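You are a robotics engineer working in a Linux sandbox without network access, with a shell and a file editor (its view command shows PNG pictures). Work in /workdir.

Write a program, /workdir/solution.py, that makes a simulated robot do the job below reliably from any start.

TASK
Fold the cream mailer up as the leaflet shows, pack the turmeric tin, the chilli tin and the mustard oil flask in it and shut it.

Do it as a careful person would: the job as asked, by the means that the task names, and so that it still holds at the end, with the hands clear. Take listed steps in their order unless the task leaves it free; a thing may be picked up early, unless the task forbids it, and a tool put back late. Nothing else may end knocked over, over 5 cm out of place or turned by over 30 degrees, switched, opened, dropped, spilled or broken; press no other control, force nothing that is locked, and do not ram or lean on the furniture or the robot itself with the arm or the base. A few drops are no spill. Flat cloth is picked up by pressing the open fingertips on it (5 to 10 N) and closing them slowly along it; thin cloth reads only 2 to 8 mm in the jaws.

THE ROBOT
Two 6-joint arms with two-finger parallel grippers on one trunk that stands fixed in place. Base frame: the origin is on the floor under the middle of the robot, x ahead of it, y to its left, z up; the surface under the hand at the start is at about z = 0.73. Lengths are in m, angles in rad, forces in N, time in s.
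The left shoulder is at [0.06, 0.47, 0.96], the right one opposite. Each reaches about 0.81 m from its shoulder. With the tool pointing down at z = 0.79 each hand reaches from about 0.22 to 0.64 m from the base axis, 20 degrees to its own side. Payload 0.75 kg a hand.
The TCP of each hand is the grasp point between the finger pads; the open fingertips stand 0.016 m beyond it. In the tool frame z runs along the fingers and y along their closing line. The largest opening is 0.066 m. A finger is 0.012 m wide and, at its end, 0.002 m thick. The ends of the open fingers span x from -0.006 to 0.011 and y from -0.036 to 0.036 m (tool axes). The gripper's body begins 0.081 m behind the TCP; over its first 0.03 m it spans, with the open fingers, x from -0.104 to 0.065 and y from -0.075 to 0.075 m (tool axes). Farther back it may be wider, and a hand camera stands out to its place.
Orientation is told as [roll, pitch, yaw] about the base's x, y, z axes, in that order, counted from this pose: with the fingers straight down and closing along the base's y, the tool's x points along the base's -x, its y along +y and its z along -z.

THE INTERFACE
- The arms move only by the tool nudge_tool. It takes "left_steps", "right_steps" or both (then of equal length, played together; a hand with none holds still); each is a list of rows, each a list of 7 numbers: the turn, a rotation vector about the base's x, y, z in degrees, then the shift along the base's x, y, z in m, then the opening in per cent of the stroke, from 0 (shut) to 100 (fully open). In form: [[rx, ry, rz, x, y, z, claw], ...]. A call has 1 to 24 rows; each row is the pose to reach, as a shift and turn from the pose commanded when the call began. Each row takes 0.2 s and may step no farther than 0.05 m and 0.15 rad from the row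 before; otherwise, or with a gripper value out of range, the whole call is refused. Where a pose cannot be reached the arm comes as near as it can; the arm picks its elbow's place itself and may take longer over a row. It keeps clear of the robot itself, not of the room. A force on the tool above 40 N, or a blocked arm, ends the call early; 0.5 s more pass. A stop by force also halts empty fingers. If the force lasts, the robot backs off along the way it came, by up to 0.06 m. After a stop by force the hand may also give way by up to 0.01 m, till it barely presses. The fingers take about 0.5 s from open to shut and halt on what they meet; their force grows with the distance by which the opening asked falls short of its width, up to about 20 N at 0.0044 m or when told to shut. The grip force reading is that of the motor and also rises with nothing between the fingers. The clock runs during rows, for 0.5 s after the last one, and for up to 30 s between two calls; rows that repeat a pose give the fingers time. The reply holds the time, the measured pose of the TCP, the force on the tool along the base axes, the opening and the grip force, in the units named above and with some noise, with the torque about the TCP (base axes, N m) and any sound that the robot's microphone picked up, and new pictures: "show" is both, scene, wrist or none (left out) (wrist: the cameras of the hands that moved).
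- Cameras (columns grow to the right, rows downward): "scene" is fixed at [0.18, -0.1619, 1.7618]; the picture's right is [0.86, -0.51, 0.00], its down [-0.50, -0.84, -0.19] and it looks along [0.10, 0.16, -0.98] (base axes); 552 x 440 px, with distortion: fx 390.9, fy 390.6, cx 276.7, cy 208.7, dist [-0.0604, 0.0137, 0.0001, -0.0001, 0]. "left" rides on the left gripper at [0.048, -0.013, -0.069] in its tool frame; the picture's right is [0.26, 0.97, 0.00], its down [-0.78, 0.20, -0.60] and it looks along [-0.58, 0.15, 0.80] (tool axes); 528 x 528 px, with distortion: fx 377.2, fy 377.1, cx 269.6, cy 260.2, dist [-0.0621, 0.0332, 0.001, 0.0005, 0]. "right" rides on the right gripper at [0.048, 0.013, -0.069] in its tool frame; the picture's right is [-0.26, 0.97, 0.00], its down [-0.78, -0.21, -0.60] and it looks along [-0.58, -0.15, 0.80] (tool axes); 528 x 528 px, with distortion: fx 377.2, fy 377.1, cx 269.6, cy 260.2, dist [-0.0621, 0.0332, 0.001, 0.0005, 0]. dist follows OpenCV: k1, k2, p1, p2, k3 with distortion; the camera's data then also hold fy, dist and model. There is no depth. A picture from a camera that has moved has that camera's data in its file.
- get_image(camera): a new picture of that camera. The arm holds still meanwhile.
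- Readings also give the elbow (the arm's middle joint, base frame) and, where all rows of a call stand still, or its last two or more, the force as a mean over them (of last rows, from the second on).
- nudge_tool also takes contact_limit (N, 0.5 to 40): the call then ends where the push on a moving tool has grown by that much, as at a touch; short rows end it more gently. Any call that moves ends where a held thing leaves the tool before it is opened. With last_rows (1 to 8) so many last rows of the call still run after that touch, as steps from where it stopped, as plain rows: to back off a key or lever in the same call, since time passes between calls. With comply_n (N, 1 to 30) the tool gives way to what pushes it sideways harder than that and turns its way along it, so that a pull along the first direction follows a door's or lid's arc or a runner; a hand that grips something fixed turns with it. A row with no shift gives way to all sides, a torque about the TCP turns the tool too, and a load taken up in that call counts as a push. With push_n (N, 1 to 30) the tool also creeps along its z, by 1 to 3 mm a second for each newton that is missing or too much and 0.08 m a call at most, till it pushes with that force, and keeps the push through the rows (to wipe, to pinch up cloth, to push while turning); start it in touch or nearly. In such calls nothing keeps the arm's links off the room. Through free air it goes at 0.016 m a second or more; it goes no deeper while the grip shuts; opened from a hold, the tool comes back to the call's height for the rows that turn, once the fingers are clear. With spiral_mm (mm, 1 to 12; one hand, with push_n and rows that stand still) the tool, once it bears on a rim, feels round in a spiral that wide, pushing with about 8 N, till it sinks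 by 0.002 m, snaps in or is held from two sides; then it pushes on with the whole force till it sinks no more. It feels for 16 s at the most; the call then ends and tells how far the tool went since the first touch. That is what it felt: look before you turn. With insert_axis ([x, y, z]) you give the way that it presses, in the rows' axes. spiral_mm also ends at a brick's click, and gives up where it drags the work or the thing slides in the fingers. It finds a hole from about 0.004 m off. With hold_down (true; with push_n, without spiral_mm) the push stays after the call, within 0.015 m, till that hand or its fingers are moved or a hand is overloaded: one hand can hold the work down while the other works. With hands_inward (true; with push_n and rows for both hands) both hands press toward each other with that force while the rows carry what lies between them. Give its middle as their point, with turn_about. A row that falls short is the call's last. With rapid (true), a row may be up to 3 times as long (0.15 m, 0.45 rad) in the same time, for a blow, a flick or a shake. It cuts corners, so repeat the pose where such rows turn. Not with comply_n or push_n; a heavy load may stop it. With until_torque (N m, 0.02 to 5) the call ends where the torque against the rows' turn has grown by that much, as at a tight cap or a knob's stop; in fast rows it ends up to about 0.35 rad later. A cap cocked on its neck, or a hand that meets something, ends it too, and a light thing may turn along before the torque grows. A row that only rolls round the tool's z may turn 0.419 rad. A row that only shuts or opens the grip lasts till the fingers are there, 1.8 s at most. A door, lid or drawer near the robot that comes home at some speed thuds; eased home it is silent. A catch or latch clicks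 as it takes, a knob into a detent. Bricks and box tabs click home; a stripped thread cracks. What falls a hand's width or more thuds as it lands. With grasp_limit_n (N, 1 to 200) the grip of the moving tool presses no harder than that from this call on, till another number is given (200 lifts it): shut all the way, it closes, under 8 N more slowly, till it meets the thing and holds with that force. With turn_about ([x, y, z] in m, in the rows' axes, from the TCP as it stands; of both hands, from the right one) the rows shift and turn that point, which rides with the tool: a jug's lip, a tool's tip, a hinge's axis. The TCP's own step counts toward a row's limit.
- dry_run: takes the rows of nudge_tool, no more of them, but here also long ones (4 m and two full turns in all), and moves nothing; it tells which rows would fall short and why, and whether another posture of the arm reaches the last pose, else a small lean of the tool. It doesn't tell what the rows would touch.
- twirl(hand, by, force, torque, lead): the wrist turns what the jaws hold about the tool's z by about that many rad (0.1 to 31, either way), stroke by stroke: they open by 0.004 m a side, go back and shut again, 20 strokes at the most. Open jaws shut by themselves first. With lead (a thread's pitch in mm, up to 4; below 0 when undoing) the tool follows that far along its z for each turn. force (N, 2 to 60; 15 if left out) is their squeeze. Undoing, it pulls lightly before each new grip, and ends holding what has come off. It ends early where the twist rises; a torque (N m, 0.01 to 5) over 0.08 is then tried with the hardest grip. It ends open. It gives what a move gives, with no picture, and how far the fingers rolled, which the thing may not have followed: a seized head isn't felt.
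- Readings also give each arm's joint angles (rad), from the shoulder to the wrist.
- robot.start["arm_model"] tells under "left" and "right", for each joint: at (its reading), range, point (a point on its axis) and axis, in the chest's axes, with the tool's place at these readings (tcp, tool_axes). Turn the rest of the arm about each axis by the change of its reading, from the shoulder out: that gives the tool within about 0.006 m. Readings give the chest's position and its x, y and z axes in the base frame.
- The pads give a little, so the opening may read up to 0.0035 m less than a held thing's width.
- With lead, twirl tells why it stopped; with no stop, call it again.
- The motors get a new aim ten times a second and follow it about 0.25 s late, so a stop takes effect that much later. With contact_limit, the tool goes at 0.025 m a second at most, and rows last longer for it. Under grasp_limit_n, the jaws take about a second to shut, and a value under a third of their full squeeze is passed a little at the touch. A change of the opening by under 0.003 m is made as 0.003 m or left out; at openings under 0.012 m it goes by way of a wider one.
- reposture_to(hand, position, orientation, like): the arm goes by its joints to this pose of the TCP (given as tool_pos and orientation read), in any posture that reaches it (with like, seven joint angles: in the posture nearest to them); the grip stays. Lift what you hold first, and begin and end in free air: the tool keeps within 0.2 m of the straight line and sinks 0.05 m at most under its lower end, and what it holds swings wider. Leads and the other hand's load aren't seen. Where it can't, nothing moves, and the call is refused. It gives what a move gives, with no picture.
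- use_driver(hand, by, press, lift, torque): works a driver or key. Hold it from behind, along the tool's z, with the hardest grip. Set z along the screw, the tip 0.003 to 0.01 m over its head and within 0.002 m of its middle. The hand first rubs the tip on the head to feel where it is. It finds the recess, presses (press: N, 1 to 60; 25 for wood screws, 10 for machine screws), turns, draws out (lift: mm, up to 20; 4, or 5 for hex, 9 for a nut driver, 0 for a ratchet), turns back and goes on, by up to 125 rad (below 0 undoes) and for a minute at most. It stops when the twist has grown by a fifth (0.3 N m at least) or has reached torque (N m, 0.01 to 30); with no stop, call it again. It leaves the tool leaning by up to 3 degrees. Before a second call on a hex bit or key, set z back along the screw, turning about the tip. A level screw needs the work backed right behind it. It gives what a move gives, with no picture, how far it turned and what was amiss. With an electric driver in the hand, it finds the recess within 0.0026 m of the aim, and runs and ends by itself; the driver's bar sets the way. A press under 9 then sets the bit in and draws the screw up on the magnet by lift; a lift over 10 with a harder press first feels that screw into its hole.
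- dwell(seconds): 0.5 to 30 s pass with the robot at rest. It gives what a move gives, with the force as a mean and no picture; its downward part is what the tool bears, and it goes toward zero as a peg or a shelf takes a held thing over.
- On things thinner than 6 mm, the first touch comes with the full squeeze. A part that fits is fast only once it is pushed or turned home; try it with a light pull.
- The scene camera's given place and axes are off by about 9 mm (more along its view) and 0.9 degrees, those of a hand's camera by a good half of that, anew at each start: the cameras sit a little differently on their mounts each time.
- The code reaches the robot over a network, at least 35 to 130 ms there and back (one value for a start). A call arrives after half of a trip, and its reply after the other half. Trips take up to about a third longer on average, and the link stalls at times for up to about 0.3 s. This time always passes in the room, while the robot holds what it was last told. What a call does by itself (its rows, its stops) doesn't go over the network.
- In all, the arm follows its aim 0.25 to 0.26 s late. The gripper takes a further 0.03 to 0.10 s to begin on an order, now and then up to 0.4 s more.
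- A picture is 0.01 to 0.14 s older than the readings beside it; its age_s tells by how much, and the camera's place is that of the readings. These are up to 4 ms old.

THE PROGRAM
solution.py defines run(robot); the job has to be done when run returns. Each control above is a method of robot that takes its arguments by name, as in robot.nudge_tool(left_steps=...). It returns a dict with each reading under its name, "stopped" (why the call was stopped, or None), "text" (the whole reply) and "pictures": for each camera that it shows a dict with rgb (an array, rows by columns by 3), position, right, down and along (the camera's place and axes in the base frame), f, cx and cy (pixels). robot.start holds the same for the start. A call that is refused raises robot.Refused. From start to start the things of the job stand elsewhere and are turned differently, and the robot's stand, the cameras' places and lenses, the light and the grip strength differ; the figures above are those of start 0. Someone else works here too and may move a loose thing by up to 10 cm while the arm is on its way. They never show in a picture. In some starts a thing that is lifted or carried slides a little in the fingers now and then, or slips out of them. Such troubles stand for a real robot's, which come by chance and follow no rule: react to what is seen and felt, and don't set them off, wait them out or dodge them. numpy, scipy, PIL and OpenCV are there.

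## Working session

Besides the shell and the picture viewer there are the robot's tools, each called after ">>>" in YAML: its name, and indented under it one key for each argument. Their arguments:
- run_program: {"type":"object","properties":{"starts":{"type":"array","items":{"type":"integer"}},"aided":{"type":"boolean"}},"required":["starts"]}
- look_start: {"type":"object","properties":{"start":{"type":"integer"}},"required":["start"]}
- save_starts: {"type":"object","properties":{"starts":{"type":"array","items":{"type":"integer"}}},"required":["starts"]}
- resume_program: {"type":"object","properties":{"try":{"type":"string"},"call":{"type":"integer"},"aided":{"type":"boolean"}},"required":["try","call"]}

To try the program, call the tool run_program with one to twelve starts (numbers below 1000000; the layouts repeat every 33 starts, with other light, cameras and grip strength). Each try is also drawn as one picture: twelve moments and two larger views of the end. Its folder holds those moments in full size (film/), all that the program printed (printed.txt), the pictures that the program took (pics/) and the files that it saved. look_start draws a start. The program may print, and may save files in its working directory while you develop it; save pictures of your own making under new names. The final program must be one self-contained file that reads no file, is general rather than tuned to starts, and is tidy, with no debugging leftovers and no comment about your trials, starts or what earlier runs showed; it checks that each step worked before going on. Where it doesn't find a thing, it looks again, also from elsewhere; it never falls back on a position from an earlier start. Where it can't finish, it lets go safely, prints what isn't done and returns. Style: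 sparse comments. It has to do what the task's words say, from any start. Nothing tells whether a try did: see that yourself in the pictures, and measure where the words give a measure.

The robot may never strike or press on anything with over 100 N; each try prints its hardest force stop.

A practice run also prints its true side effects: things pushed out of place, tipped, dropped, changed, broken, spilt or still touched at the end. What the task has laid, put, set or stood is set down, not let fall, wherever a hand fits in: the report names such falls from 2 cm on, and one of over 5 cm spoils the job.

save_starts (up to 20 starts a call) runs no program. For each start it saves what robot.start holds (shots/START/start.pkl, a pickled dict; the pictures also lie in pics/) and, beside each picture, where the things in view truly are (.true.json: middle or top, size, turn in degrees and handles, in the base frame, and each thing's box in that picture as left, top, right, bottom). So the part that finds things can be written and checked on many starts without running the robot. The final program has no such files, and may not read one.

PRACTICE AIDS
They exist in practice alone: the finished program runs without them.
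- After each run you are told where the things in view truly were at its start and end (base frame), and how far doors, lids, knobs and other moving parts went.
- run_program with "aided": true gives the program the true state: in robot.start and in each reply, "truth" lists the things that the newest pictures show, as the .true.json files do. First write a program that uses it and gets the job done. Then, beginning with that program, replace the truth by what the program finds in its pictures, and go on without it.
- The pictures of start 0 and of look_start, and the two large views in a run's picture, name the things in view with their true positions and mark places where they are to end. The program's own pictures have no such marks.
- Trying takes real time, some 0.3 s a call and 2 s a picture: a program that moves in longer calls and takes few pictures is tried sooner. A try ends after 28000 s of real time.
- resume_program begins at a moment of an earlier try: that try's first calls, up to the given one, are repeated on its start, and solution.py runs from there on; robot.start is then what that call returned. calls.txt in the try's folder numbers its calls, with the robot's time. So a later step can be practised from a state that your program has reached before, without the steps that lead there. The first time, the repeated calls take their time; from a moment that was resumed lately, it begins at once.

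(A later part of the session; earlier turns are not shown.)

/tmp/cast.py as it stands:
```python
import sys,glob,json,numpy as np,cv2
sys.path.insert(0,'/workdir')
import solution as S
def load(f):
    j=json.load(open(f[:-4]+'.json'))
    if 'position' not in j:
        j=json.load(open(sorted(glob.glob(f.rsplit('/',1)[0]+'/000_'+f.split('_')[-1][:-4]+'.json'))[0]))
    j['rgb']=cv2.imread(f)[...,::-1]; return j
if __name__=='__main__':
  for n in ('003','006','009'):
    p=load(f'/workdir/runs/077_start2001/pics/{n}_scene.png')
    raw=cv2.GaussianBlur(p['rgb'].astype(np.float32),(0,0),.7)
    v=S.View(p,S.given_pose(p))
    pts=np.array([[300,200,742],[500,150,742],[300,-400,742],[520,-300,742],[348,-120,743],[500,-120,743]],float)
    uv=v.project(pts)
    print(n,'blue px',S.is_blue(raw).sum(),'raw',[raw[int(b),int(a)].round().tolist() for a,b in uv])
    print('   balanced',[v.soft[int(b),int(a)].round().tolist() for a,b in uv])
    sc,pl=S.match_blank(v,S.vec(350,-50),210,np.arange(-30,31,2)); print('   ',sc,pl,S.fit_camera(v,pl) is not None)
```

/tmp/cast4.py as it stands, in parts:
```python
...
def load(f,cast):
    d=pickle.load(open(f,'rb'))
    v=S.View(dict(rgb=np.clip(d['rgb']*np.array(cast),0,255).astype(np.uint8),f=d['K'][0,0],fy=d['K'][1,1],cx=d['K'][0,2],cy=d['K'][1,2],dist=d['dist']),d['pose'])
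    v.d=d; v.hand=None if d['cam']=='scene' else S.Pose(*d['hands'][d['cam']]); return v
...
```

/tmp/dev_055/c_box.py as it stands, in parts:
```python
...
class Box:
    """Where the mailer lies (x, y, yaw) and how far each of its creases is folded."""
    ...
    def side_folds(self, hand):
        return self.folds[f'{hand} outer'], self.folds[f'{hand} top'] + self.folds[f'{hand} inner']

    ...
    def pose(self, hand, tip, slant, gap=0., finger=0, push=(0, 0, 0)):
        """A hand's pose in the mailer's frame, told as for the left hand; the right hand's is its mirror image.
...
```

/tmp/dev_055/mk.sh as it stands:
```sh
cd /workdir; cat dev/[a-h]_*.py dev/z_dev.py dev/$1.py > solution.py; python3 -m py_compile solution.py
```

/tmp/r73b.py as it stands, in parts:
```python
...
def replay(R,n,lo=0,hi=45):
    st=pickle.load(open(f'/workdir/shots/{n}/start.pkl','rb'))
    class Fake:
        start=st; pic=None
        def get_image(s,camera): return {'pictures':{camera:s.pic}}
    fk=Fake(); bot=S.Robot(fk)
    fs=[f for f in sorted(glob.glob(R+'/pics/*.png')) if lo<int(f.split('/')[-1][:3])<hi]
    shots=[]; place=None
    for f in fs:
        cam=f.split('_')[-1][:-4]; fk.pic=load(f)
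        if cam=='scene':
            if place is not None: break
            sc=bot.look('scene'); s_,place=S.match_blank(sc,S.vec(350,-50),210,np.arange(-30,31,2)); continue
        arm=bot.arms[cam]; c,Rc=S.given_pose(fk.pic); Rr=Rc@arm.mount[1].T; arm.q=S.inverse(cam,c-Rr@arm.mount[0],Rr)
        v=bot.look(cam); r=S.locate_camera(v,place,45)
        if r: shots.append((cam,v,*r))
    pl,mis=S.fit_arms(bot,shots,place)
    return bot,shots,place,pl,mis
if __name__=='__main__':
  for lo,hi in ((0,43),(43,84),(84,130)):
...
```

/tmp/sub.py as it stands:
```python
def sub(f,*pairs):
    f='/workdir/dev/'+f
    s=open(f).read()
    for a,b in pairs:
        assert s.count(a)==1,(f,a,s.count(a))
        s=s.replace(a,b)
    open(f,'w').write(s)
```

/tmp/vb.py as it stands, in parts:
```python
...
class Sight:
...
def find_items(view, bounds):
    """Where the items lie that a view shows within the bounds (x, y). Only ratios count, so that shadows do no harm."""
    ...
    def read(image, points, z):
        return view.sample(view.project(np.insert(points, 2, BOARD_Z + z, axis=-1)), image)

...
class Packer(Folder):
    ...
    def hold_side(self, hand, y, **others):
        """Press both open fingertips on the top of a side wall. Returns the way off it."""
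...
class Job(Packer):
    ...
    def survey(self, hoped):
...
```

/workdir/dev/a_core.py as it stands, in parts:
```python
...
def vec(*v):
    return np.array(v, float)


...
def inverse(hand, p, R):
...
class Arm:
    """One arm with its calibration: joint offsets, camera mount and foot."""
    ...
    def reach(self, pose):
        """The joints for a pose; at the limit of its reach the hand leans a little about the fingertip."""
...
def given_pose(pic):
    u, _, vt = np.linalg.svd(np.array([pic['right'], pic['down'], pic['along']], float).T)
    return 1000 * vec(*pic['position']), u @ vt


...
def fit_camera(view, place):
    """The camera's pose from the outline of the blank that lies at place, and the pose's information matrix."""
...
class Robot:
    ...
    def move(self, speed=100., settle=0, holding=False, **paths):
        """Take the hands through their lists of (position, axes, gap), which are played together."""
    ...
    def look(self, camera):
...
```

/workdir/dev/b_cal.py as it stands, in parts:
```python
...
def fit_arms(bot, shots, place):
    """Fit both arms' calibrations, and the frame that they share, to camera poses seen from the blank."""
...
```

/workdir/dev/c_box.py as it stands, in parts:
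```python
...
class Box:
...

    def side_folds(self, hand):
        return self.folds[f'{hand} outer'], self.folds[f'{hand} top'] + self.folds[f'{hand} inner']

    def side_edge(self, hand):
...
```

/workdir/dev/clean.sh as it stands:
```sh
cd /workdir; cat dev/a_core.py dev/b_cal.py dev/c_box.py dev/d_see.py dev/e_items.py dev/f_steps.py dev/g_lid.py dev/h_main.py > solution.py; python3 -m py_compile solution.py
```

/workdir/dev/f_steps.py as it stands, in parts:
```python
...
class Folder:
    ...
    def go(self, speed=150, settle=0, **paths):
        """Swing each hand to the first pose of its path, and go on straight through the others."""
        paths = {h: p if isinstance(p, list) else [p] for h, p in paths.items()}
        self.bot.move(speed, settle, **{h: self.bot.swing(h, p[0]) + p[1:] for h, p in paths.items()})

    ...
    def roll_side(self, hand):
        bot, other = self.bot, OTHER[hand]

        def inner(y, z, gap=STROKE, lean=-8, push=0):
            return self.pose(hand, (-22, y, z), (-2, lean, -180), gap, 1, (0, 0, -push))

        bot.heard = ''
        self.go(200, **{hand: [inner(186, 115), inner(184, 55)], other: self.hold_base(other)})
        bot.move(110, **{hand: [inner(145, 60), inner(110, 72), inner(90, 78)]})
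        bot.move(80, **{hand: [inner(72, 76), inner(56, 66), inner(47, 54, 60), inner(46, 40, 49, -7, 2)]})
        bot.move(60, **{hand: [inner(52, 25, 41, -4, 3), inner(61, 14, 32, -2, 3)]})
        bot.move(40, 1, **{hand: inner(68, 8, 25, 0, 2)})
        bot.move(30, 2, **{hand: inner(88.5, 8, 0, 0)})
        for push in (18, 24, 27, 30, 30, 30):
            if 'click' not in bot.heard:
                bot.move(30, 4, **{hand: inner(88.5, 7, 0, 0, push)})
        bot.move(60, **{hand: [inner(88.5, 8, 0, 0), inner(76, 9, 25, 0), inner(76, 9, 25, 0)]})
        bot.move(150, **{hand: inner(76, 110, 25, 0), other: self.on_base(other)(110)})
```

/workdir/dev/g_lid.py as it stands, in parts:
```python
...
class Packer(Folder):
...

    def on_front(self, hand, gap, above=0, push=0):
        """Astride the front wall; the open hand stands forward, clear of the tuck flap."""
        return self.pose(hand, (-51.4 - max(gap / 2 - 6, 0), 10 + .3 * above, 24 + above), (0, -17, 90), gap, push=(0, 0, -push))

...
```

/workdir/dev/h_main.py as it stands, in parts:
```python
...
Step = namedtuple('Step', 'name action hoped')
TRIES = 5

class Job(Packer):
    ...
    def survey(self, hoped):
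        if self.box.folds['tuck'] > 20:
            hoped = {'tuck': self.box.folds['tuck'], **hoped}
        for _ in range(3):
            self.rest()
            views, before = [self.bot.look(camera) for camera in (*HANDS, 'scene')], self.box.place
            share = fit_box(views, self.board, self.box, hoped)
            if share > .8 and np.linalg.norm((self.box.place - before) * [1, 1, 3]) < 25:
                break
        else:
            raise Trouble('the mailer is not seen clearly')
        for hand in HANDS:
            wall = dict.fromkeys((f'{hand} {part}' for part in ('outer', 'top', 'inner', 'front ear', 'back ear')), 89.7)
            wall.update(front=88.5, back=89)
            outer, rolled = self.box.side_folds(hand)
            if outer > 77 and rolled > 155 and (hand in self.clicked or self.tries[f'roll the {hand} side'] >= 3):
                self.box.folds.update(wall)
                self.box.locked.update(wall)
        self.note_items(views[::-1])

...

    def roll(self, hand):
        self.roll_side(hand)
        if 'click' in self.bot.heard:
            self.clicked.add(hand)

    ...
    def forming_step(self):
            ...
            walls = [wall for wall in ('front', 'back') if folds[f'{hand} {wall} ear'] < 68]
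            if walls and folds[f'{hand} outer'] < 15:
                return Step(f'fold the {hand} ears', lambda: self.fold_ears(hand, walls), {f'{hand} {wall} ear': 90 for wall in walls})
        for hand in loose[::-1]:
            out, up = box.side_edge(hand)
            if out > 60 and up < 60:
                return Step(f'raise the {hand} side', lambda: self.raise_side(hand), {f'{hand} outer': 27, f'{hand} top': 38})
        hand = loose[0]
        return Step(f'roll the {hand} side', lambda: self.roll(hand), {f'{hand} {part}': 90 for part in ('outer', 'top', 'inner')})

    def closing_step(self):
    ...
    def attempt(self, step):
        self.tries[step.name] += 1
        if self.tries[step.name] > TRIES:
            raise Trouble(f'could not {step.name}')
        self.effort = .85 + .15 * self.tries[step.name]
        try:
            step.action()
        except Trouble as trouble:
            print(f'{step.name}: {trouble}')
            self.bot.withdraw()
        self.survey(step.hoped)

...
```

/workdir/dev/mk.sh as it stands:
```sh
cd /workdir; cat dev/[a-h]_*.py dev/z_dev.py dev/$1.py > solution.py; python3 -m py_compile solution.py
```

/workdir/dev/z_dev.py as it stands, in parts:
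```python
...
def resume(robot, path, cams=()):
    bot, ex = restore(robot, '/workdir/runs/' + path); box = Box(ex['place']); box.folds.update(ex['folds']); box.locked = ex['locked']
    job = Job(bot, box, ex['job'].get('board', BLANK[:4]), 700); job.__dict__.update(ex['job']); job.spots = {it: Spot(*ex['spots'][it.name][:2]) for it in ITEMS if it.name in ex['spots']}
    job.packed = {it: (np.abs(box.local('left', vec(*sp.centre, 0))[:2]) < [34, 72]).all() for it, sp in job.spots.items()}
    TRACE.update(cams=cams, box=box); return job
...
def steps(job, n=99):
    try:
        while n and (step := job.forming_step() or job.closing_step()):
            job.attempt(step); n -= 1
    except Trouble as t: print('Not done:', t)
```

```bash
cd /workdir; for d in 073_start219 075_start404 075_start405 073_start215; do echo == $d; awk '/^STEP/{p=0} /^STEP roll/{p=1} p' runs/$d/printed.txt | grep -E "STEP|SEEN|NOTE|,(8[0-9]|9[0-9]),[0-9]\] g[0-9] " | sed -E 's/ (t|c|m):[^ ]*//g; s/roll_side //' | cut -c1-150; done
```

```text
== 073_start219
STEP roll the right side
t334 L [-29,42,4] g0 F[-2,4,18] R [-22,86,8] g5 F[1,3,-4] [147]
t336 L [-29,42,3] g0 F[-1,3,18] R [-21,86,8] g5 F[2,3,27] [148]
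t338 L [-29,42,3] g0 F[-1,2,18] R [-22,86,8] g5 F[3,4,29] [149]
t340 L [-29,42,3] g0 F[-2,2,18] R [-22,86,7] g5 F[3,4,30] [150]
t341 L [-29,42,3] g0 F[-1,3,18] R [-22,86,7] g5 F[4,4,31] [151]
t343 L [-29,42,3] g0 F[-1,3,18] R [-21,86,7] g5 F[4,4,30] [152]
t344 L [-29,42,3] g0 F[-1,2,18] R [-21,86,7] g5 F[3,5,30] [153]
SEEN[160] t357 337,-113,-0.7 (341,-112,-1,tilt0) FW84 BW85 LFE89/89 LBE95 LOW33/28 LWT0/35 LIW32/4 RFE89 RBE93/89 ROW84/89 RWT84/85 RIW90/94
STEP roll the right side
t381 L [-29,42,3] g0 F[-4,6,18] R [-22,86,7] g5 F[2,3,0] [167]
t383 L [-29,42,3] g0 F[-2,4,17] R [-22,86,7] g5 F[2,4,25] [168]
t385 L [-29,42,3] g0 F[-2,4,18] R [-22,86,6] g5 F[5,4,28] [169]
t387 L [-29,42,3] g0 F[-3,4,18] R [-22,86,6] g5 F[3,5,29] [170]
  NOTE 171 nudge_tool ['heard: click']
t388 L [-29,42,3] g0 F[-3,3,17] R [-22,86,6] g5 F[5,6,30] [171]
SEEN[178] t401 336,-112,-0.3 (339,-110,0,tilt0) LFE89/89 LBE95/95 LOW33/28 LWT0/35 LIW32/4
STEP roll the left side
t428 L [-21,86,7] g5 F[5,-10,-3] R [-30,42,3] g0 F[-3,-3,24] [186]
t430 L [-21,86,7] g5 F[1,-2,20] R [-30,42,3] g0 F[-2,-3,19] [187]
t432 L [-21,86,7] g5 F[4,-9,29] R [-30,42,3] g0 F[-2,-2,19] [188]
t434 L [-21,85,7] g5 F[4,-10,32] R [-30,42,3] g0 F[-3,-2,20] [189]
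t435 L [-21,86,6] g5 F[4,-9,29] R [-30,42,3] g0 F[-2,-1,20] [190]
t437 L [-21,86,6] g5 F[5,-9,28] R [-30,42,3] g0 F[-1,0,20] [191]
t438 L [-22,86,6] g5 F[3,-8,28] R [-30,42,3] g0 F[-2,-2,20] [192]
SEEN[199] t451 334,-113,-1.8 (337,-112,-2,tilt0) LFE88/89 LBE95 LOW88/90 LWT84/86 LIW94/93
STEP roll the left side
t476 L [-21,86,3] g5 F[6,-12,0] R [-31,42,3] g0 F[-4,-1,21] [207]
t478 L [-21,86,4] g5 F[5,-11,18] R [-31,42,3] g0 F[-2,-1,17] [208]
t480 L [-21,87,3] g5 F[6,-12,26] R [-31,42,3] g0 F[-2,0,17] [209]
  NOTE 210 nudge_tool ['heard: click']
t482 L [-21,86,3] g5 F[5,-10,28] R [-30,41,3] g0 F[-2,0,18] [210]
SEEN[217] t494 331,-115,-3.5 (334,-114,-3,tilt0)
== 075_start404
STEP roll the right side
t349 L [-30,44,4] g0 F[-3,7,20] R [-22,87,6] g6 F[2,1,-1] [149]
t351 L [-29,43,4] g0 F[-3,4,18] R [-22,87,2] g6 F[4,5,17] [150]
t353 L [-29,43,4] g0 F[-2,4,18] R [-22,88,2] g6 F[5,7,20] [151]
t355 L [-29,43,4] g0 F[-2,5,19] R [-22,88,2] g6 F[4,6,22] [152]
t356 L [-29,43,4] g0 F[-2,4,18] R [-22,88,2] g6 F[6,8,25] [153]
t358 L [-30,43,4] g0 F[-1,3,18] R [-23,88,2] g6 F[6,7,25] [154]
t360 L [-30,42,4] g0 F[-1,3,19] R [-23,88,2] g6 F[5,7,26] [155]
SEEN[162] t371 338,-65,-0.8 (337,-63,-1,tilt0) FW83 BW84 LFE90/91 LBE97 LOW28/26 LWT19/32 LIW18/6 RFE90 RBE95/89 ROW88/90 RWT87/79 RIW83/100
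STEP roll the right side
t398 L [-30,43,4] g0 F[-1,4,19] R [-21,88,5] g5 F[5,5,-1] [170]
t400 L [-30,43,4] g0 F[0,0,19] R [-21,88,4] g5 F[2,3,14] [171]
t402 L [-30,43,4] g0 F[0,0,18] R [-21,87,4] g5 F[4,6,20] [172]
  NOTE 173 nudge_tool ['heard: click']
t403 L [-30,43,4] g0 F[0,-1,19] R [-21,88,3] g5 F[6,7,19] [173]
SEEN[180] t415 336,-62,0.3 (334,-60,0,tilt0) LFE90/91 LBE97/96 LOW27/26 LWT19/32 LIW19/6
STEP roll the left side
t442 L [-21,86,8] g5 F[3,-4,0] R [-30,43,3] g0 F[-3,-5,22] [188]
t444 L [-21,86,7] g5 F[1,-6,20] R [-30,43,3] g0 F[-2,-3,20] [189]
  NOTE 190 nudge_tool ['heard: click']
t446 L [-21,87,6] g5 F[1,-5,21] R [-29,43,3] g0 F[-2,-4,19] [190]
SEEN[197] t457 333,-64,-0.8 (332,-62,-1,tilt0) TF3/0
== 075_start405
STEP roll the right side
t347 L [-31,44,2] g0 F[-1,3,20] R [-22,87,7] g6 F[1,1,-1] [148]
t350 L [-31,44,2] g0 F[-1,1,19] R [-22,87,6] g6 F[3,3,19] [149]
  NOTE 150 nudge_tool ['heard: click']
t351 L [-30,44,2] g0 F[1,2,18] R [-22,88,5] g6 F[3,5,21] [150]
SEEN[157] t363 333,-10,1.8 (337,-11,1,tilt0) LFE91 LBE96/96 LOW27/25 LWT23/37 LIW15/4
STEP roll the left side
t390 L [-22,87,7] g5 F[2,-4,-2] R [-29,42,3] g0 F[-2,-4,20] [165]
t392 L [-23,87,7] g5 F[2,-4,19] R [-29,42,3] g0 F[-2,-2,19] [166]
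t394 L [-23,87,6] g5 F[2,-6,26] R [-29,42,3] g0 F[-1,-1,19] [167]
t396 L [-22,87,6] g5 F[3,-7,27] R [-29,42,3] g0 F[-1,-2,18] [168]
  NOTE 169 nudge_tool ['heard: click']
t397 L [-23,87,5] g5 F[2,-7,28] R [-29,42,3] g0 F[-1,-2,19] [169]
SEEN[176] t409 330,-13,0.6 (334,-14,0,tilt0)
== 073_start215
STEP roll the right side
  NOTE 147 nudge_tool ['stopped in row 2 (right hand): the held thing left the tool; the commanded pose is now the measured one']
t349 L [-29,43,4] g0 F[0,2,19] R [-21,87,6] g5 F[2,2,1] [149]
t351 L [-29,42,4] g0 F[0,0,17] R [-21,87,6] g5 F[4,7,22] [150]
t353 L [-29,42,4] g0 F[0,0,17] R [-21,87,6] g5 F[4,6,21] [151]
t355 L [-28,42,4] g0 F[0,-1,17] R [-22,87,5] g5 F[3,7,26] [152]
t356 L [-29,42,4] g0 F[0,0,16] R [-21,87,5] g5 F[6,8,24] [153]
  NOTE 154 nudge_tool ['heard: click']
t358 L [-29,42,4] g0 F[0,-1,17] R [-22,87,5] g5 F[5,7,27] [154]
SEEN[163] t371 334,-57,-0.8 (337,-55,0,tilt0) LFE90/91 LBE94/95 LOW29/28 LWT23/33 LIW14/6
STEP roll the left side
t400 L [-22,86,9] g5 F[3,-5,0] R [-30,43,3] g0 F[-4,-5,20] [171]
t402 L [-22,87,8] g5 F[2,-2,25] R [-30,43,3] g0 F[-2,-4,18] [172]
t404 L [-22,87,8] g5 F[3,-6,26] R [-30,43,3] g0 F[-2,-5,19] [173]
  NOTE 174 nudge_tool ['heard: click']
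t405 L [-22,87,8] g5 F[3,-6,27] R [-30,43,3] g0 F[-2,-3,18] [174]
SEEN[181] t417 331,-60,-2.5 (334,-58,-2,tilt0)
```

```bash
cd /workdir; for d in 073_start204 073_start219 075_start402 075_start403 075_start404; do echo $d $(awk '/^STEP/{s=$0; c=0} /NOTE.*click/{c=1} /^SEEN/{if (s ~ /roll/ && !c) print s, $1, $2}' runs/$d/printed.txt); done
cat > dev/e18.py <<'E'
def run(robot):
    import glob
    for path, hand in (('075_start404/ck_162.pkl', 'right'), ('073_start219/ck_160.pkl', 'right'), ('073_start219/ck_199.pkl', 'left'), *EXTRA):
        state = pickle.load(open('/workdir/runs/' + path, 'rb'))[0]
        q = vec(*robot.start['left_joint angles'])[[0, 1, 3, 4, 5, 6]]
        if np.abs(state['arms']['left']['q'] - q).max() < .003: break
    else: print('no checkpoint'); return
    job = resume(robot, path, cams=('scene',)); print(path, hand)
    job.bot.heard = ''
    job.bot.move(80, **{hand: job.hold_side(hand, 78)})
    job.survey({})
EXTRA = ()
E
sh dev/mk.sh e18
```

```text
073_start204 STEP roll the left side SEEN[183] t410
073_start219 STEP roll the right side SEEN[160] t357 STEP roll the left side SEEN[199] t451
075_start402 STEP roll the left side SEEN[203] t464
075_start403 STEP roll the right side SEEN[178] t421
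075_start404 STEP roll the right side SEEN[162] t371
```

>>> resume_program:
  try: "075_start404"
  call: 162
  aided: true

```text
start 404: the program ran to its end; ended at 380 s after 12 calls; force stops 0; side effects: none; picture: runs/091_start404/film.png
truly, at the start (base frame, m): cream mailer middle [0.348, -0.07, 0.743], turned -90.0 degrees; turmeric tin middle [0.346, 0.185, 0.755], turned -146.0 degrees; cream mailer inside top [0.352, -0.07, 0.744], turned -90.0 degrees; chilli tin middle [0.49, 0.113, 0.755], turned -152.0 degrees; mustard oil flask middle [0.388, -0.37, 0.752], turned -95.0 degrees; cream mailer left inner wall middle [0.348, 0.103, 0.743], turned to -0.0 degrees (shut 90.0, open 0.0); cream mailer left wall top middle [0.348, 0.075, 0.743], turned to -0.0 degrees (shut 90.0, open 0.0); cream mailer left outer wall middle [0.348, 0.047, 0.743], turned to 0.0 degrees (shut 90.0, open 0.0); cream mailer left front ear middle [0.273, 0.041, 0.743], turned to -0.0 degrees (shut 90.0, open 0.0); cream mailer left back ear middle [0.423, 0.041, 0.743], turned to 0.0 degrees (shut 90.0, open 0.0); cream mailer left lid wing middle [0.502, 0.032, 0.743], turned to 0.0 degrees (shut 90.0, open 0.0); cream mailer front wall middle [0.271, -0.07, 0.743], turned to 0.0 degrees (shut 90.0, open 0.0); cream mailer back wall middle [0.425, -0.07, 0.743], turned to -0.0 degrees (shut 90.0, open 0.0); blue styling board middle [0.413, -0.07, 0.736], turned -90.0 degrees; cream mailer right wall top middle [0.348, -0.215, 0.743], turned to -0.0 degrees (shut 90.0, open 0.0); cream mailer right inner wall middle [0.348, -0.243, 0.743], turned to -0.0 degrees (shut 90.0, open 0.0)
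truly, at the end (base frame, m): cream mailer middle [0.336, -0.065, 0.743], turned -91.0 degrees; turmeric tin middle [0.346, 0.185, 0.755], turned -146.0 degrees; cream mailer inside top [0.34, -0.065, 0.744], turned -91.0 degrees; chilli tin middle [0.49, 0.113, 0.755], turned -152.0 degrees; mustard oil flask middle [0.388, -0.37, 0.752], turned -95.0 degrees; cream mailer right lid wing middle [0.39, -0.167, 0.846], turned to 1.2 degrees (shut 90.0, open 0.0); cream mailer left lid wing middle [0.392, 0.036, 0.846], turned to 1.3 degrees (shut 90.0, open 0.0); cream mailer left inner wall middle [0.338, 0.087, 0.792], turned to 6.0 degrees (shut 90.0, open 0.0); cream mailer right wall top middle [0.335, -0.154, 0.795], turned to 91.0 degrees (shut 90.0, open 0.0); cream mailer left wall top middle [0.338, 0.074, 0.768], turned to 31.8 degrees (shut 90.0, open 0.0); cream mailer tuck flap middle [0.394, -0.066, 0.917], turned to 0.0 degrees (shut 90.0, open 0.0); cream mailer right outer wall middle [0.335, -0.156, 0.769], turned to 89.5 degrees (shut 90.0, open 0.0); cream mailer right inner wall middle [0.335, -0.151, 0.77], turned to 88.2 degrees (shut 90.0, open 0.0); cream mailer right back ear middle [0.365, -0.154, 0.768], turned to 89.4 degrees (shut 90.0, open 0.0); cream mailer right front ear middle [0.305, -0.153, 0.768], turned to 89.4 degrees (shut 90.0, open 0.0); cream mailer left outer wall middle [0.337, 0.049, 0.754], turned to 25.5 degrees (shut 90.0, open 0.0)
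truly, parts that move: cream mailer left inner wall turns from 90 (shut) to 0 (open) degrees: -0 at the start, -0 to 15.6 on the way, 6 at the end; cream mailer left wall top turns from 90 (shut) to 0 (open) degrees: -0 at the start, -1.5 to 68.9 on the way, 31.8 at the end; cream mailer left outer wall turns from 90 (shut) to 0 (open) degrees: 0 at the start, -1.6 to 65 on the way, 25.5 at the end; cream mailer left front ear turns from 90 (shut) to 0 (open) degrees: -0 at the start, -24.1 to 161.5 on the way, 90.6 at the end; cream mailer left back ear turns from 90 (shut) to 0 (open) degrees: 0 at the start, -6.6 to 166.1 on the way, 96.6 at the end; cream mailer left lid wing turns from 90 (shut) to 0 (open) degrees: 0 at the start, 0 to 1.4 on the way, 1.3 at the end; cream mailer front wall turns from 90 (shut) to 0 (open) degrees: 0 at the start, 0 to 147.7 on the way, 87.8 at the end; cream mailer back wall turns from 90 (shut) to 0 (open) degrees: -0 at the start, -0 to 143.5 on the way, 87.5 at the end
075_start404/ck_162.pkl right
hold_side t373 L [-1,171,195] g66 F[3,-3,-2] R [-21,110,126] g38 F[-4,-2,0]  [164] box [0.337, -0.063, 0.743] -91.0 0 {'BW': 83.6, 'FW': 83.7, 'LIW': 6.1, 'LLW': 1.3, 'RBE': 89.4, 'RIW': 100.1, 'RLW': 1.2, 'ROW': 89.5, 'RWT': 79.0}
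hold_side t375 L [-1,172,195] g66 F[3,-2,-2] R [-22,77,66] g38 F[-2,-2,2]  [166] box [0.337, -0.063, 0.743] -91.0 0 {'BW': 83.6, 'FW': 83.7, 'LIW': 6.1, 'LLW': 1.3, 'RBE': 89.4, 'RIW': 100.1, 'RLW': 1.2, 'ROW': 89.5, 'RWT': 79.0}
  NOTE 167 nudge_tool ['heard: click']
hold_side t376 L [-1,172,195] g66 F[2,-1,-2] R [-23,78,55] g37 F[3,1,18]  [168] box [0.337, -0.063, 0.744] -91.0 1 {'BW': 83.7, 'FW': 87.5, 'LIW': 6.1, 'LLW': 1.3, 'RBE': 89.4, 'RIW': 88.5, 'RLW': 1.2, 'ROW': 89.4, 'RWT': 90.7}
run t378 L [-1,172,195] g66 F[3,-1,-2] R [-22,109,123] g38 F[3,2,-3]  [170] box [0.336, -0.065, 0.743] -91.0 0 {'BW': 87.5, 'FW': 87.8, 'LIW': 6.0, 'LLW': 1.3, 'RBE': 89.4, 'RIW': 88.2, 'RLW': 1.2, 'ROW': 89.5, 'RWT': 91.0}
rest t380 L [-1,171,196] g66 F[5,-3,-3] R [1,171,197] g66 F[4,2,-2] [171]
SEEN[174] t380 338,-68,-0.9 (336,-65,-1,tilt0) FW87 BW88 TF3/0 LFE91 LBE97 LOW27/26 LWT19/32 LIW18/6 RFE90/89 RBE94/89 ROW89/90 RWT88/91 RIW84/88 t:7,250 c:206,511/149,183 m:55,-304
```

```bash
cd /workdir; grep -E "^SEEN" runs/075_start404/printed.txt | sed -E 's/^(SEEN[^ ]*).*( t:.*)/\1\2/' | head -12; sh dev/clean.sh
cat > /tmp/itemtrack.py <<'E'
import os; os.environ['OMP_NUM_THREADS']='1'; os.environ['OPENBLAS_NUM_THREADS']='1'
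import sys; sys.path.insert(0,'/tmp')
from r73b import *
from multiprocessing import Pool
cv2.setNumThreads(1)
def views(d):
    n=int(d.split('start')[-1])
    bot,shots,place,pl,mis=replay(d,n,0,43)
    while mis.max()>=4.5:
        del shots[mis.argmax()]; pl,mis=S.fit_arms(bot,shots,place)
    fk=bot.robot; fs=sorted(glob.glob(d+'/pics/*.png'),key=lambda f:int(f.split('/')[-1].split('_')[0]))
    fk.pic=load([f for f in fs if 'scene' in f][1]); bot.scene_pose=S.given_pose(fk.start['pictures']['scene'])
    bot.scene_pose=S.fit_camera(bot.look('scene'),place)[0]; S.fit_arms(bot,shots,place)
    for f in fs[3:]:
        cam=f.split('_')[-1][:-4]; fk.pic=load(f)
        if cam!='scene':
            arm=bot.arms[cam]; c,Rc=S.given_pose(fk.pic); Rr=Rc@arm.mount[1].T; q=S.inverse(cam,c-Rr@arm.mount[0],Rr)
            if q is None: continue
            arm.q=q
        yield f,bot.look(cam),pl
def one(d):
    out=[d]; last={}
    for f,v,pl in views(d):
        b=(180,pl[0]+290),(pl[1]-520,pl[1]+520)
        for it,sp in S.find_items(v,b).items():
            if it not in last or np.linalg.norm(last[it]-sp.centre)>25:
                out.append(f"{it.name[0]}@{f.split('/')[-1][:-4]}:{sp.centre.round().astype(int).tolist()}".replace(' ',''))
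            last[it]=sp.centre
    return ' '.join(out)
if __name__=='__main__':
    with Pool(2) as p:
        for r in p.imap(one,['/workdir/runs/'+a for a in sys.argv[1:]]): print(r,flush=True)
E
time python3 /tmp/itemtrack.py 085_start4955 085_start4960 085_start4964 085_start4976 090_start4973 090_start3069 090_start3001 084_start3053
```

```text
SEEN[37] t:-2,254 c:200,513/140,186 m:40,-300
SEEN[52] t:-0,252 c:203,510/142,183 m:42,-303
SEEN[71] t:6,248 c:207,510/148,180 m:51,-306
SEEN[86] t:6,248 c:208,509/148,180 m:50,-307
SEEN[101] t:5,248 c:206,508/148,181 m:52,-306
SEEN[121] t:6,248 c:206,509/148,181 m:53,-306
SEEN[141] t:6,248 c:206,508/148,180 m:53,-307
SEEN[162] t:7,247 c:207,508/149,180 m:54,-307
SEEN[180] t:14,245 c:218,501/155,174 m:52,-311
SEEN[197] t:12,247/6,339 c:212,504/154,179 m:60,-308
SEEN[206] t:8,203/4,296 c:153,131 m:48,-352
SEEN[218] t:-/4,296 c:153,131 m:48,-352
/workdir/runs/085_start4955 c@003_scene:[478,54] m@003_scene:[425,-505] t@027_right:[363,219] t@247_left:[281,236] t@276_left:[338,29] c@297_left:[345,-70] m@317_left:[340,-20]
/workdir/runs/085_start4960 c@003_scene:[448,199] m@003_scene:[438,-195] t@018_left:[290,271] c@074_left:[460,263] m@101_right:[433,-298] t@326_left:[332,39] c@340_scene:[420,301] c@357_left:[333,-65] m@376_left:[332,-12]
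/workdir/runs/085_start4964 c@003_scene:[565,38] t@026_right:[413,189] m@036_right:[427,-388] t@255_left:[340,31] c@272_left:[535,-17] t@281_left:[340,-74] c@303_scene:[458,197] t@310_left:[341,31] c@329_left:[339,-71] m@349_left:[337,-21]
/workdir/runs/085_start4976 t@003_scene:[355,310] c@003_scene:[559,259] m@008_left:[349,-378] t@302_left:[338,27] c@311_left:[473,258] c@340_left:[338,-74] m@360_left:[336,-27]
/workdir/runs/090_start4973 m@003_scene:[487,-376] c@018_left:[506,328] t@027_right:[375,296] t@233_left:[327,36] c@254_left:[559,301] c@270_left:[328,-67] m@290_left:[330,-15]
/workdir/runs/090_start3069 c@003_scene:[464,284] m@003_scene:[382,-341] t@018_left:[334,279] t@349_left:[339,30] c@357_left:[410,308] c@384_left:[337,-72] m@405_left:[336,-26]
/workdir/runs/090_start3001 c@003_scene:[473,275] m@003_scene:[488,-348] t@051_left:[340,271] t@264_left:[329,8] c@283_left:[332,-93] m@291_right:[521,-274] m@317_left:[332,-46]
/workdir/runs/084_start3053 c@003_scene:[570,158] t@018_left:[380,175] m@037_right:[456,-424] t@236_left:[338,29] c@254_right:[564,68] c@273_left:[346,-73] m@292_left:[338,-24]
real	2m30.805s
user	4m54.763s
sys	0m0.582s
```

```bash
cd /workdir; python3 - <<'E'
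exec(open('/tmp/sub.py').read())
sub('c_box.py',("""    def side_folds(self, hand):
        return self.folds[f'{hand} outer'], self.folds[f'{hand} top'] + self.folds[f'{hand} inner']
""","""    def side_stands(self, hand):
        return self.folds[f'{hand} outer'] > 77 and self.folds[f'{hand} top'] + self.folds[f'{hand} inner'] > 155
"""))
sub('f_steps.py',("""        bot.heard = ''
        self.go(200, **{hand: [inner(186, 115)""","""        self.go(200, **{hand: [inner(186, 115)"""))
sub('g_lid.py',("""    def on_front(self, hand, gap, above=0, push=0):""","""    def seat_side(self, hand):
        self.bot.move(80, **{hand: self.hold_side(hand, 78)})

    def on_front(self, hand, gap, above=0, push=0):"""))
sub('h_main.py',("TRIES = 5","TRIES = 7"),
("""            outer, rolled = self.box.side_folds(hand)
            if outer > 77 and rolled > 155 and (hand in self.clicked or self.tries[f'roll the {hand} side'] >= 3):
""","""            if self.box.side_stands(hand) and (hand in self.clicked or self.tries[f'seat the {hand} side'] >= 3):
"""),
("""    def roll(self, hand):
        self.roll_side(hand)
        if 'click' in self.bot.heard:
""","""    def latch(self, hand, action):
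        \"\"\"Work on a side wall, and listen for its tab to click into the base.\"\"\"
        self.bot.heard = ''
        action(hand)
        if 'click' in self.bot.heard:
"""),
("""        return Step(f'roll the {hand} side', lambda: self.roll(hand), {f'{hand} {part}': 90 for part in ('outer', 'top', 'inner')})
""","""        rolled = {f'{hand} {part}': 90 for part in ('outer', 'top', 'inner')}
        if box.side_stands(hand) and self.tries[f'seat the {hand} side'] < self.tries[f'roll the {hand} side']:
            return Step(f'seat the {hand} side', lambda: self.latch(hand, self.seat_side), rolled)
        return Step(f'roll the {hand} side', lambda: self.latch(hand, self.roll_side), rolled)
"""),
("self.effort = .85 + .15 * self.tries[step.name]","self.effort = min(.85 + .15 * self.tries[step.name], 1.6)"))
E
grep -n "side_folds" dev/[a-h]_*.py dev/z_dev.py; sh dev/clean.sh; python3 dev/unused.py
python3 - <<'E'
import sys,pickle,glob,json; sys.path.insert(0,'/workdir')
import numpy as np, solution as S
ys=[[t for t in json.load(open(f))['things'] if t['name']=='cream mailer'] for f in glob.glob('/workdir/shots/*/pics/000_scene.true.json')]
ys=np.array([t[0]['centre'][:2] for t in ys if t]); print(ys.min(0),ys.max(0))
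st=pickle.load(open('/workdir/shots/4973/start.pkl','rb'))
for h in S.HANDS:
    a=S.Arm(h,st)
    for y in (-180,-150,-120,-70,-20,30,80):
        r=[]
        for x in (310,340,370):
          for yaw in (-5,5):
            b=S.Box((x,y,yaw)); ok=True
            for above,out in ((70,30),(10,0),(0,0)):
                try: a.reach(b.pose(h,(-23,78+out,55+above),(0,-50,90),38))
                except S.Trouble: ok=False
            r.append(int(ok))
        print(h,y,r)
E
cat > dev/e18.py <<'E'
def run(robot):
    for path in ('075_start404/ck_162.pkl', '073_start219/ck_160.pkl', '073_start219/ck_199.pkl', '073_start204/ck_183.pkl', '075_start402/ck_203.pkl', '075_start403/ck_178.pkl'):
        state = pickle.load(open('/workdir/runs/' + path, 'rb'))[0]
        q = vec(*robot.start['left_joint angles'])[[0, 1, 3, 4, 5, 6]]
        if np.abs(state['arms']['left']['q'] - q).max() < .003: break
    else: print('no checkpoint'); return
    job = resume(robot, path, cams=()); print(path)
    steps(job, 1); print(sorted(job.box.locked)); print((job.forming_step() or job.closing_step()).name)
E
sh dev/mk.sh e18
```

```text
lines 1735 longest 141
[ 0.248 -0.12 ] [ 0.398 -0.02 ]
left -180 [1, 1, 1, 1, 1, 1]
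left -150 [1, 1, 1, 1, 1, 1]
left -120 [1, 1, 1, 1, 1, 1]
left -70 [1, 1, 1, 1, 1, 1]
left -20 [1, 1, 1, 1, 1, 1]
left 30 [1, 1, 1, 1, 1, 1]
left 80 [1, 1, 1, 1, 1, 1]
right -180 [1, 1, 1, 1, 1, 1]
right -150 [1, 1, 1, 1, 1, 1]
right -120 [1, 1, 1, 1, 1, 1]
right -70 [1, 1, 1, 1, 1, 1]
right -20 [1, 1, 1, 1, 1, 1]
right 30 [1, 1, 1, 1, 1, 1]
right 80 [1, 1, 1, 1, 1, 1]
```

>>> resume_program:
  try: "073_start219"
  call: 160
  aided: true

```text
start 219: the program ran to its end; ended at 366 s after 8 calls; force stops 0; side effects: none; picture: runs/092_start219/film.png
truly, at the start (base frame, m): cream mailer middle [0.348, -0.12, 0.743], turned -90.0 degrees; turmeric tin middle [0.395, 0.227, 0.755], turned -161.0 degrees; cream mailer inside top [0.352, -0.12, 0.744], turned -90.0 degrees; chilli tin middle [0.472, 0.128, 0.755], turned 18.0 degrees; mustard oil flask middle [0.46, -0.362, 0.752], turned 57.0 degrees; cream mailer front wall middle [0.271, -0.12, 0.743], turned to 0.0 degrees (shut 90.0, open 0.0); cream mailer right front ear middle [0.273, -0.23, 0.743], turned to -0.0 degrees (shut 90.0, open 0.0); cream mailer right outer wall middle [0.348, -0.237, 0.743], turned to 0.0 degrees (shut 90.0, open 0.0); cream mailer right wall top middle [0.348, -0.265, 0.743], turned to -0.0 degrees (shut 90.0, open 0.0); cream mailer back wall middle [0.425, -0.12, 0.743], turned to -0.0 degrees (shut 90.0, open 0.0); blue styling board middle [0.413, -0.12, 0.736], turned -90.0 degrees; cream mailer right back ear middle [0.423, -0.23, 0.743], turned to 0.0 degrees (shut 90.0, open 0.0); cream mailer right inner wall middle [0.348, -0.293, 0.743], turned to -0.0 degrees (shut 90.0, open 0.0); cream mailer left front ear middle [0.273, -0.01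, 0.743], turned to -0.0 degrees (shut 90.0, open 0.0); cream mailer left inner wall middle [0.348, 0.053, 0.743], turned to -0.0 degrees (shut 90.0, open 0.0); cream mailer left outer wall middle [0.348, -0.003, 0.743], turned to 0.0 degrees (shut 90.0, open 0.0)
truly, at the end (base frame, m): cream mailer middle [0.339, -0.113, 0.743], turned -90.0 degrees; turmeric tin middle [0.395, 0.227, 0.755], turned -161.0 degrees; cream mailer inside top [0.343, -0.113, 0.744], turned -90.0 degrees; chilli tin middle [0.472, 0.128, 0.755], turned 18.0 degrees; mustard oil flask middle [0.46, -0.362, 0.752], turned 57.0 degrees; cream mailer right lid wing middle [0.393, -0.214, 0.846], turned to 1.2 degrees (shut 90.0, open 0.0); cream mailer left lid wing middle [0.394, -0.011, 0.846], turned to 1.2 degrees (shut 90.0, open 0.0); cream mailer left inner wall middle [0.34, 0.036, 0.795], turned to 4.2 degrees (shut 90.0, open 0.0); cream mailer right wall top middle [0.339, -0.201, 0.795], turned to 94.4 degrees (shut 90.0, open 0.0); cream mailer left wall top middle [0.34, 0.025, 0.77], turned to 34.7 degrees (shut 90.0, open 0.0); cream mailer tuck flap middle [0.397, -0.113, 0.918], turned to 0.0 degrees (shut 90.0, open 0.0); cream mailer right outer wall middle [0.339, -0.204, 0.769], turned to 89.5 degrees (shut 90.0, open 0.0); cream mailer right inner wall middle [0.339, -0.198, 0.769], turned to 84.8 degrees (shut 90.0, open 0.0); cream mailer right front ear middle [0.309, -0.201, 0.768], turned to 89.4 degrees (shut 90.0, open 0.0); cream mailer right back ear middle [0.369, -0.201, 0.768], turned to 89.4 degrees (shut 90.0, open 0.0); cream mailer left outer wall middle [0.34, 0.001, 0.755], turned to 28.2 degrees (shut 90.0, open 0.0)
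truly, parts that move: cream mailer front wall turns from 90 (shut) to 0 (open) degrees: 0 at the start, 0 to 147.8 on the way, 87.7 at the end; cream mailer right front ear turns from 90 (shut) to 0 (open) degrees: -0 at the start, -24.4 to 160.8 on the way, 89.4 at the end; cream mailer right outer wall turns from 90 (shut) to 0 (open) degrees: 0 at the start, 0 to 90.5 on the way, 89.5 at the end; cream mailer right wall top turns from 90 (shut) to 0 (open) degrees: -0 at the start, -0 to 94.4 on the way, 94.4 at the end; cream mailer back wall turns from 90 (shut) to 0 (open) degrees: -0 at the start, -0.1 to 144 on the way, 88 at the end; cream mailer right back ear turns from 90 (shut) to 0 (open) degrees: 0 at the start, -1.1 to 165.6 on the way, 89.4 at the end; cream mailer right inner wall turns from 90 (shut) to 0 (open) degrees: -0 at the start, -0.2 to 108.2 on the way, 84.8 at the end; cream mailer left front ear turns from 90 (shut) to 0 (open) degrees: -0 at the start, -24.4 to 161 on the way, 89.4 at the end
073_start219/ck_160.pkl
STEP seat the right side
hold_side t359 L [0,170,196] g66 F[3,-3,-2] R [-23,108,125] g38 F[-3,-2,1] [161]
hold_side t360 L [0,170,196] g66 F[2,-2,-3] R [-22,79,65] g38 F[-3,-3,2] [162]
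  NOTE 163 nudge_tool ['heard: click']
hold_side t362 L [0,170,196] g66 F[3,-1,-2] R [-23,78,56] g38 F[3,1,20] [163]
seat_side t364 L [-1,170,196] g66 F[3,-2,-1] R [-23,107,123] g38 F[3,1,-3] [164]
rest t365 L [-1,170,197] g66 F[3,-4,-1] R [1,170,195] g66 F[0,0,-4] [165]
SEEN[168] t365 336,-114,-0.4 (339,-113,0,tilt0) LFE89 LBE95 LOW33/28 LWT1/35 LIW32/4 RWT90/94 RIW90/85 t:54,338 c:130,240 m:120,-248
['back', 'front', 'right back ear', 'right front ear', 'right inner', 'right outer', 'right top']
roll the left side
```

>>> resume_program:
  try: "073_start219"
  call: 199
  aided: true

```text
start 219: the program ran to its end; ended at 460 s after 8 calls; force stops 0; side effects: none; picture: runs/093_start219/film.png
truly, at the start (base frame, m): cream mailer middle [0.348, -0.12, 0.743], turned -90.0 degrees; turmeric tin middle [0.395, 0.227, 0.755], turned -161.0 degrees; cream mailer inside top [0.352, -0.12, 0.744], turned -90.0 degrees; chilli tin middle [0.472, 0.128, 0.755], turned 18.0 degrees; mustard oil flask middle [0.46, -0.362, 0.752], turned 57.0 degrees; cream mailer front wall middle [0.271, -0.12, 0.743], turned to 0.0 degrees (shut 90.0, open 0.0); cream mailer right front ear middle [0.273, -0.23, 0.743], turned to -0.0 degrees (shut 90.0, open 0.0); cream mailer right outer wall middle [0.348, -0.237, 0.743], turned to 0.0 degrees (shut 90.0, open 0.0); cream mailer right wall top middle [0.348, -0.265, 0.743], turned to -0.0 degrees (shut 90.0, open 0.0); cream mailer back wall middle [0.425, -0.12, 0.743], turned to -0.0 degrees (shut 90.0, open 0.0); blue styling board middle [0.413, -0.12, 0.736], turned -90.0 degrees; cream mailer right back ear middle [0.423, -0.23, 0.743], turned to 0.0 degrees (shut 90.0, open 0.0); cream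 mailer right inner wall middle [0.348, -0.293, 0.743], turned to -0.0 degrees (shut 90.0, open 0.0); cream mailer left front ear middle [0.273, -0.01, 0.743], turned to -0.0 degrees (shut 90.0, open 0.0); cream mailer left inner wall middle [0.348, 0.053, 0.743], turned to -0.0 degrees (shut 90.0, open 0.0); cream mailer left outer wall middle [0.348, -0.003, 0.743], turned to 0.0 degrees (shut 90.0, open 0.0)
truly, at the end (base frame, m): cream mailer middle [0.337, -0.111, 0.743], turned -92.0 degrees; turmeric tin middle [0.395, 0.227, 0.755], turned -161.0 degrees; cream mailer inside top [0.341, -0.111, 0.744], turned -92.0 degrees; chilli tin middle [0.472, 0.128, 0.755], turned 18.0 degrees; mustard oil flask middle [0.46, -0.362, 0.752], turned 57.0 degrees; cream mailer right lid wing middle [0.386, -0.215, 0.846], turned to 1.2 degrees (shut 90.0, open 0.0); cream mailer left lid wing middle [0.392, -0.011, 0.846], turned to 1.2 degrees (shut 90.0, open 0.0); cream mailer left wall top middle [0.34, -0.023, 0.795], turned to 97.1 degrees (shut 90.0, open 0.0); cream mailer right wall top middle [0.334, -0.2, 0.795], turned to 87.5 degrees (shut 90.0, open 0.0); cream mailer tuck flap middle [0.39, -0.113, 0.918], turned to 0.0 degrees (shut 90.0, open 0.0); cream mailer left outer wall middle [0.34, -0.02, 0.769], turned to 89.5 degrees (shut 90.0, open 0.0); cream mailer right outer wall middle [0.334, -0.202, 0.769], turned to 89.5 degrees (shut 90.0, open 0.0); cream mailer left inner wall middle [0.339, -0.025, 0.769], turned to 83.4 degrees (shut 90.0, open 0.0); cream mailer right inner wall middle [0.334, -0.197, 0.77], turned to 91.7 degrees (shut 90.0, open 0.0); cream mailer left front ear middle [0.31, -0.022, 0.768], turned to 89.4 degrees (shut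 90.0, open 0.0); cream mailer right back ear middle [0.363, -0.201, 0.768], turned to 89.4 degrees (shut 90.0, open 0.0)
truly, parts that move: cream mailer front wall turns from 90 (shut) to 0 (open) degrees: 0 at the start, 0 to 89.3 on the way, 89.3 at the end; cream mailer right front ear turns from 90 (shut) to 0 (open) degrees: -0 at the start, -0 to 89.5 on the way, 89.4 at the end; cream mailer right outer wall turns from 90 (shut) to 0 (open) degrees: 0 at the start, 0 to 90 on the way, 89.5 at the end; cream mailer right wall top turns from 90 (shut) to 0 (open) degrees: -0 at the start, -0 to 89.1 on the way, 87.5 at the end; cream mailer back wall turns from 90 (shut) to 0 (open) degrees: -0 at the start, -0 to 89.3 on the way, 89.3 at the end; cream mailer right back ear turns from 90 (shut) to 0 (open) degrees: 0 at the start, 0 to 89.5 on the way, 89.4 at the end; cream mailer right inner wall turns from 90 (shut) to 0 (open) degrees: -0 at the start, -0 to 97 on the way, 91.7 at the end; cream mailer left front ear turns from 90 (shut) to 0 (open) degrees: -0 at the start, -0 to 92 on the way, 89.4 at the end
073_start219/ck_199.pkl
STEP seat the left side
hold_side t453 L [-23,108,124] g38 F[-3,4,1] R [7,168,197] g66 F[3,0,-2] [200]
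hold_side t454 L [-23,79,64] g38 F[-2,4,2] R [7,168,197] g66 F[3,0,-1] [201]
  NOTE 202 nudge_tool ['heard: click']
hold_side t456 L [-23,79,56] g38 F[1,0,21] R [7,168,197] g66 F[2,0,-1] [202]
seat_side t458 L [-22,108,124] g38 F[3,-5,-2] R [7,168,197] g66 F[2,1,-1] [203]
rest t460 L [-5,169,197] g66 F[3,-5,0] R [4,170,196] g66 F[2,1,-2] [204]
SEEN[207] t460 334,-113,-1.9 (337,-111,-2,tilt0) LWT90/97 LIW90/83 t:47,339 c:126,242 m:129,-246
['back', 'front', 'left back ear', 'left front ear', 'left inner', 'left outer', 'left top', 'right back ear', 'right front ear', 'right inner', 'right outer', 'right top']
move the tray
```

>>> resume_program:
  try: "075_start403"
  call: 178
  aided: true

```text
start 403: the program ran to its end; ended at 430 s after 8 calls; force stops 0; side effects: none; picture: runs/094_start403/film.png
truly, at the start (base frame, m): cream mailer middle [0.398, -0.02, 0.743], turned -90.0 degrees; turmeric tin middle [0.463, 0.267, 0.755], turned -93.0 degrees; cream mailer inside top [0.402, -0.02, 0.744], turned -90.0 degrees; chilli tin middle [0.616, 0.228, 0.755], turned 73.0 degrees; mustard oil flask middle [0.43, -0.362, 0.752], turned 120.0 degrees; cream mailer left front ear middle [0.323, 0.09, 0.743], turned to -0.0 degrees (shut 90.0, open 0.0); cream mailer left wall top middle [0.398, 0.125, 0.743], turned to -0.0 degrees (shut 90.0, open 0.0); cream mailer left inner wall middle [0.398, 0.153, 0.743], turned to -0.0 degrees (shut 90.0, open 0.0); cream mailer left outer wall middle [0.398, 0.097, 0.743], turned to 0.0 degrees (shut 90.0, open 0.0); cream mailer left back ear middle [0.473, 0.09, 0.743], turned to 0.0 degrees (shut 90.0, open 0.0); cream mailer front wall middle [0.321, -0.02, 0.743], turned to 0.0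 degrees (shut 90.0, open 0.0); cream mailer right front ear middle [0.323, -0.13, 0.743], turned to -0.0 degrees (shut 90.0, open 0.0); cream mailer back wall middle [0.475, -0.02, 0.743], turned to -0.0 degrees (shut 90.0, open 0.0); blue styling board middle [0.463, -0.02, 0.736], turned -90.0 degrees; cream mailer left lid wing middle [0.552, 0.082, 0.743], turned to 0.0 degrees (shut 90.0, open 0.0); cream mailer right outer wall middle [0.398, -0.137, 0.743], turned to 0.0 degrees (shut 90.0, open 0.0)
truly, at the end (base frame, m): cream mailer middle [0.334, -0.013, 0.743], turned -91.0 degrees; turmeric tin middle [0.463, 0.267, 0.755], turned -93.0 degrees; cream mailer inside top [0.338, -0.013, 0.744], turned -91.0 degrees; chilli tin middle [0.616, 0.228, 0.755], turned 73.0 degrees; mustard oil flask middle [0.43, -0.362, 0.752], turned 120.0 degrees; cream mailer right lid wing middle [0.388, -0.115, 0.846], turned to 1.0 degrees (shut 90.0, open 0.0); cream mailer left lid wing middle [0.39, 0.088, 0.846], turned to 1.3 degrees (shut 90.0, open 0.0); cream mailer left inner wall middle [0.335, 0.136, 0.794], turned to 4.9 degrees (shut 90.0, open 0.0); cream mailer right wall top middle [0.333, -0.102, 0.795], turned to 93.7 degrees (shut 90.0, open 0.0); cream mailer left wall top middle [0.335, 0.125, 0.769], turned to 34.8 degrees (shut 90.0, open 0.0); cream mailer tuck flap middle [0.393, -0.014, 0.917], turned to 0.0 degrees (shut 90.0, open 0.0); cream mailer right outer wall middle [0.333, -0.104, 0.769], turned to 89.5 degrees (shut 90.0, open 0.0); cream mailer right inner wall middle [0.333, -0.099, 0.769], turned to 85.5 degrees (shut 90.0, open 0.0); cream mailer left outer wall middle [0.335, 0.101, 0.755], turned to 27.4 degrees (shut 90.0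, open 0.0); cream mailer right back ear middle [0.363, -0.102, 0.768], turned to 89.4 degrees (shut 90.0, open 0.0); cream mailer right front ear middle [0.303, -0.102, 0.768], turned to 89.4 degrees (shut 90.0, open 0.0)
truly, parts that move: cream mailer left front ear turns from 90 (shut) to 0 (open) degrees: -0 at the start, -25.9 to 165.1 on the way, 90 at the end; cream mailer left wall top turns from 90 (shut) to 0 (open) degrees: -0 at the start, -1.4 to 74.4 on the way, 34.8 at the end; cream mailer left inner wall turns from 90 (shut) to 0 (open) degrees: -0 at the start, -0 to 14.4 on the way, 4.9 at the end; cream mailer left outer wall turns from 90 (shut) to 0 (open) degrees: 0 at the start, -1.5 to 66.9 on the way, 27.4 at the end; cream mailer left back ear turns from 90 (shut) to 0 (open) degrees: 0 at the start, -6.7 to 166.3 on the way, 94.2 at the end; cream mailer front wall turns from 90 (shut) to 0 (open) degrees: 0 at the start, 0 to 148.4 on the way, 88.1 at the end; cream mailer right front ear turns from 90 (shut) to 0 (open) degrees: -0 at the start, -25.9 to 160.2 on the way, 89.4 at the end; cream mailer back wall turns from 90 (shut) to 0 (open) degrees: -0 at the start, -0.1 to 143.5 on the way, 84.3 at the end
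075_start403/ck_178.pkl
STEP seat the right side
hold_side t422 L [-1,171,195] g66 F[3,-1,-1] R [-22,108,123] g38 F[-3,-2,1] [179]
hold_side t424 L [0,172,195] g66 F[2,-1,-2] R [-22,78,64] g38 F[-2,-3,2] [180]
  NOTE 181 nudge_tool ['heard: click']
hold_side t426 L [0,172,195] g66 F[0,-2,-1] R [-22,80,56] g38 F[4,2,23] [181]
seat_side t428 L [0,172,195] g66 F[1,-1,-2] R [-22,108,123] g38 F[2,3,-3] [182]
rest t429 L [-1,172,196] g66 F[2,-2,-1] R [2,170,197] g66 F[2,2,-3] [183]
SEEN[186] t429 336,-13,-0.5 (334,-13,-1,tilt0) LFE89 LBE94 LOW28/27 LWT32/35 LIW8/5 RWT90/94 RIW90/86 t:125,281 c:278,242 m:98,-346
['back', 'front', 'right back ear', 'right front ear', 'right inner', 'right outer', 'right top']
roll the left side
```

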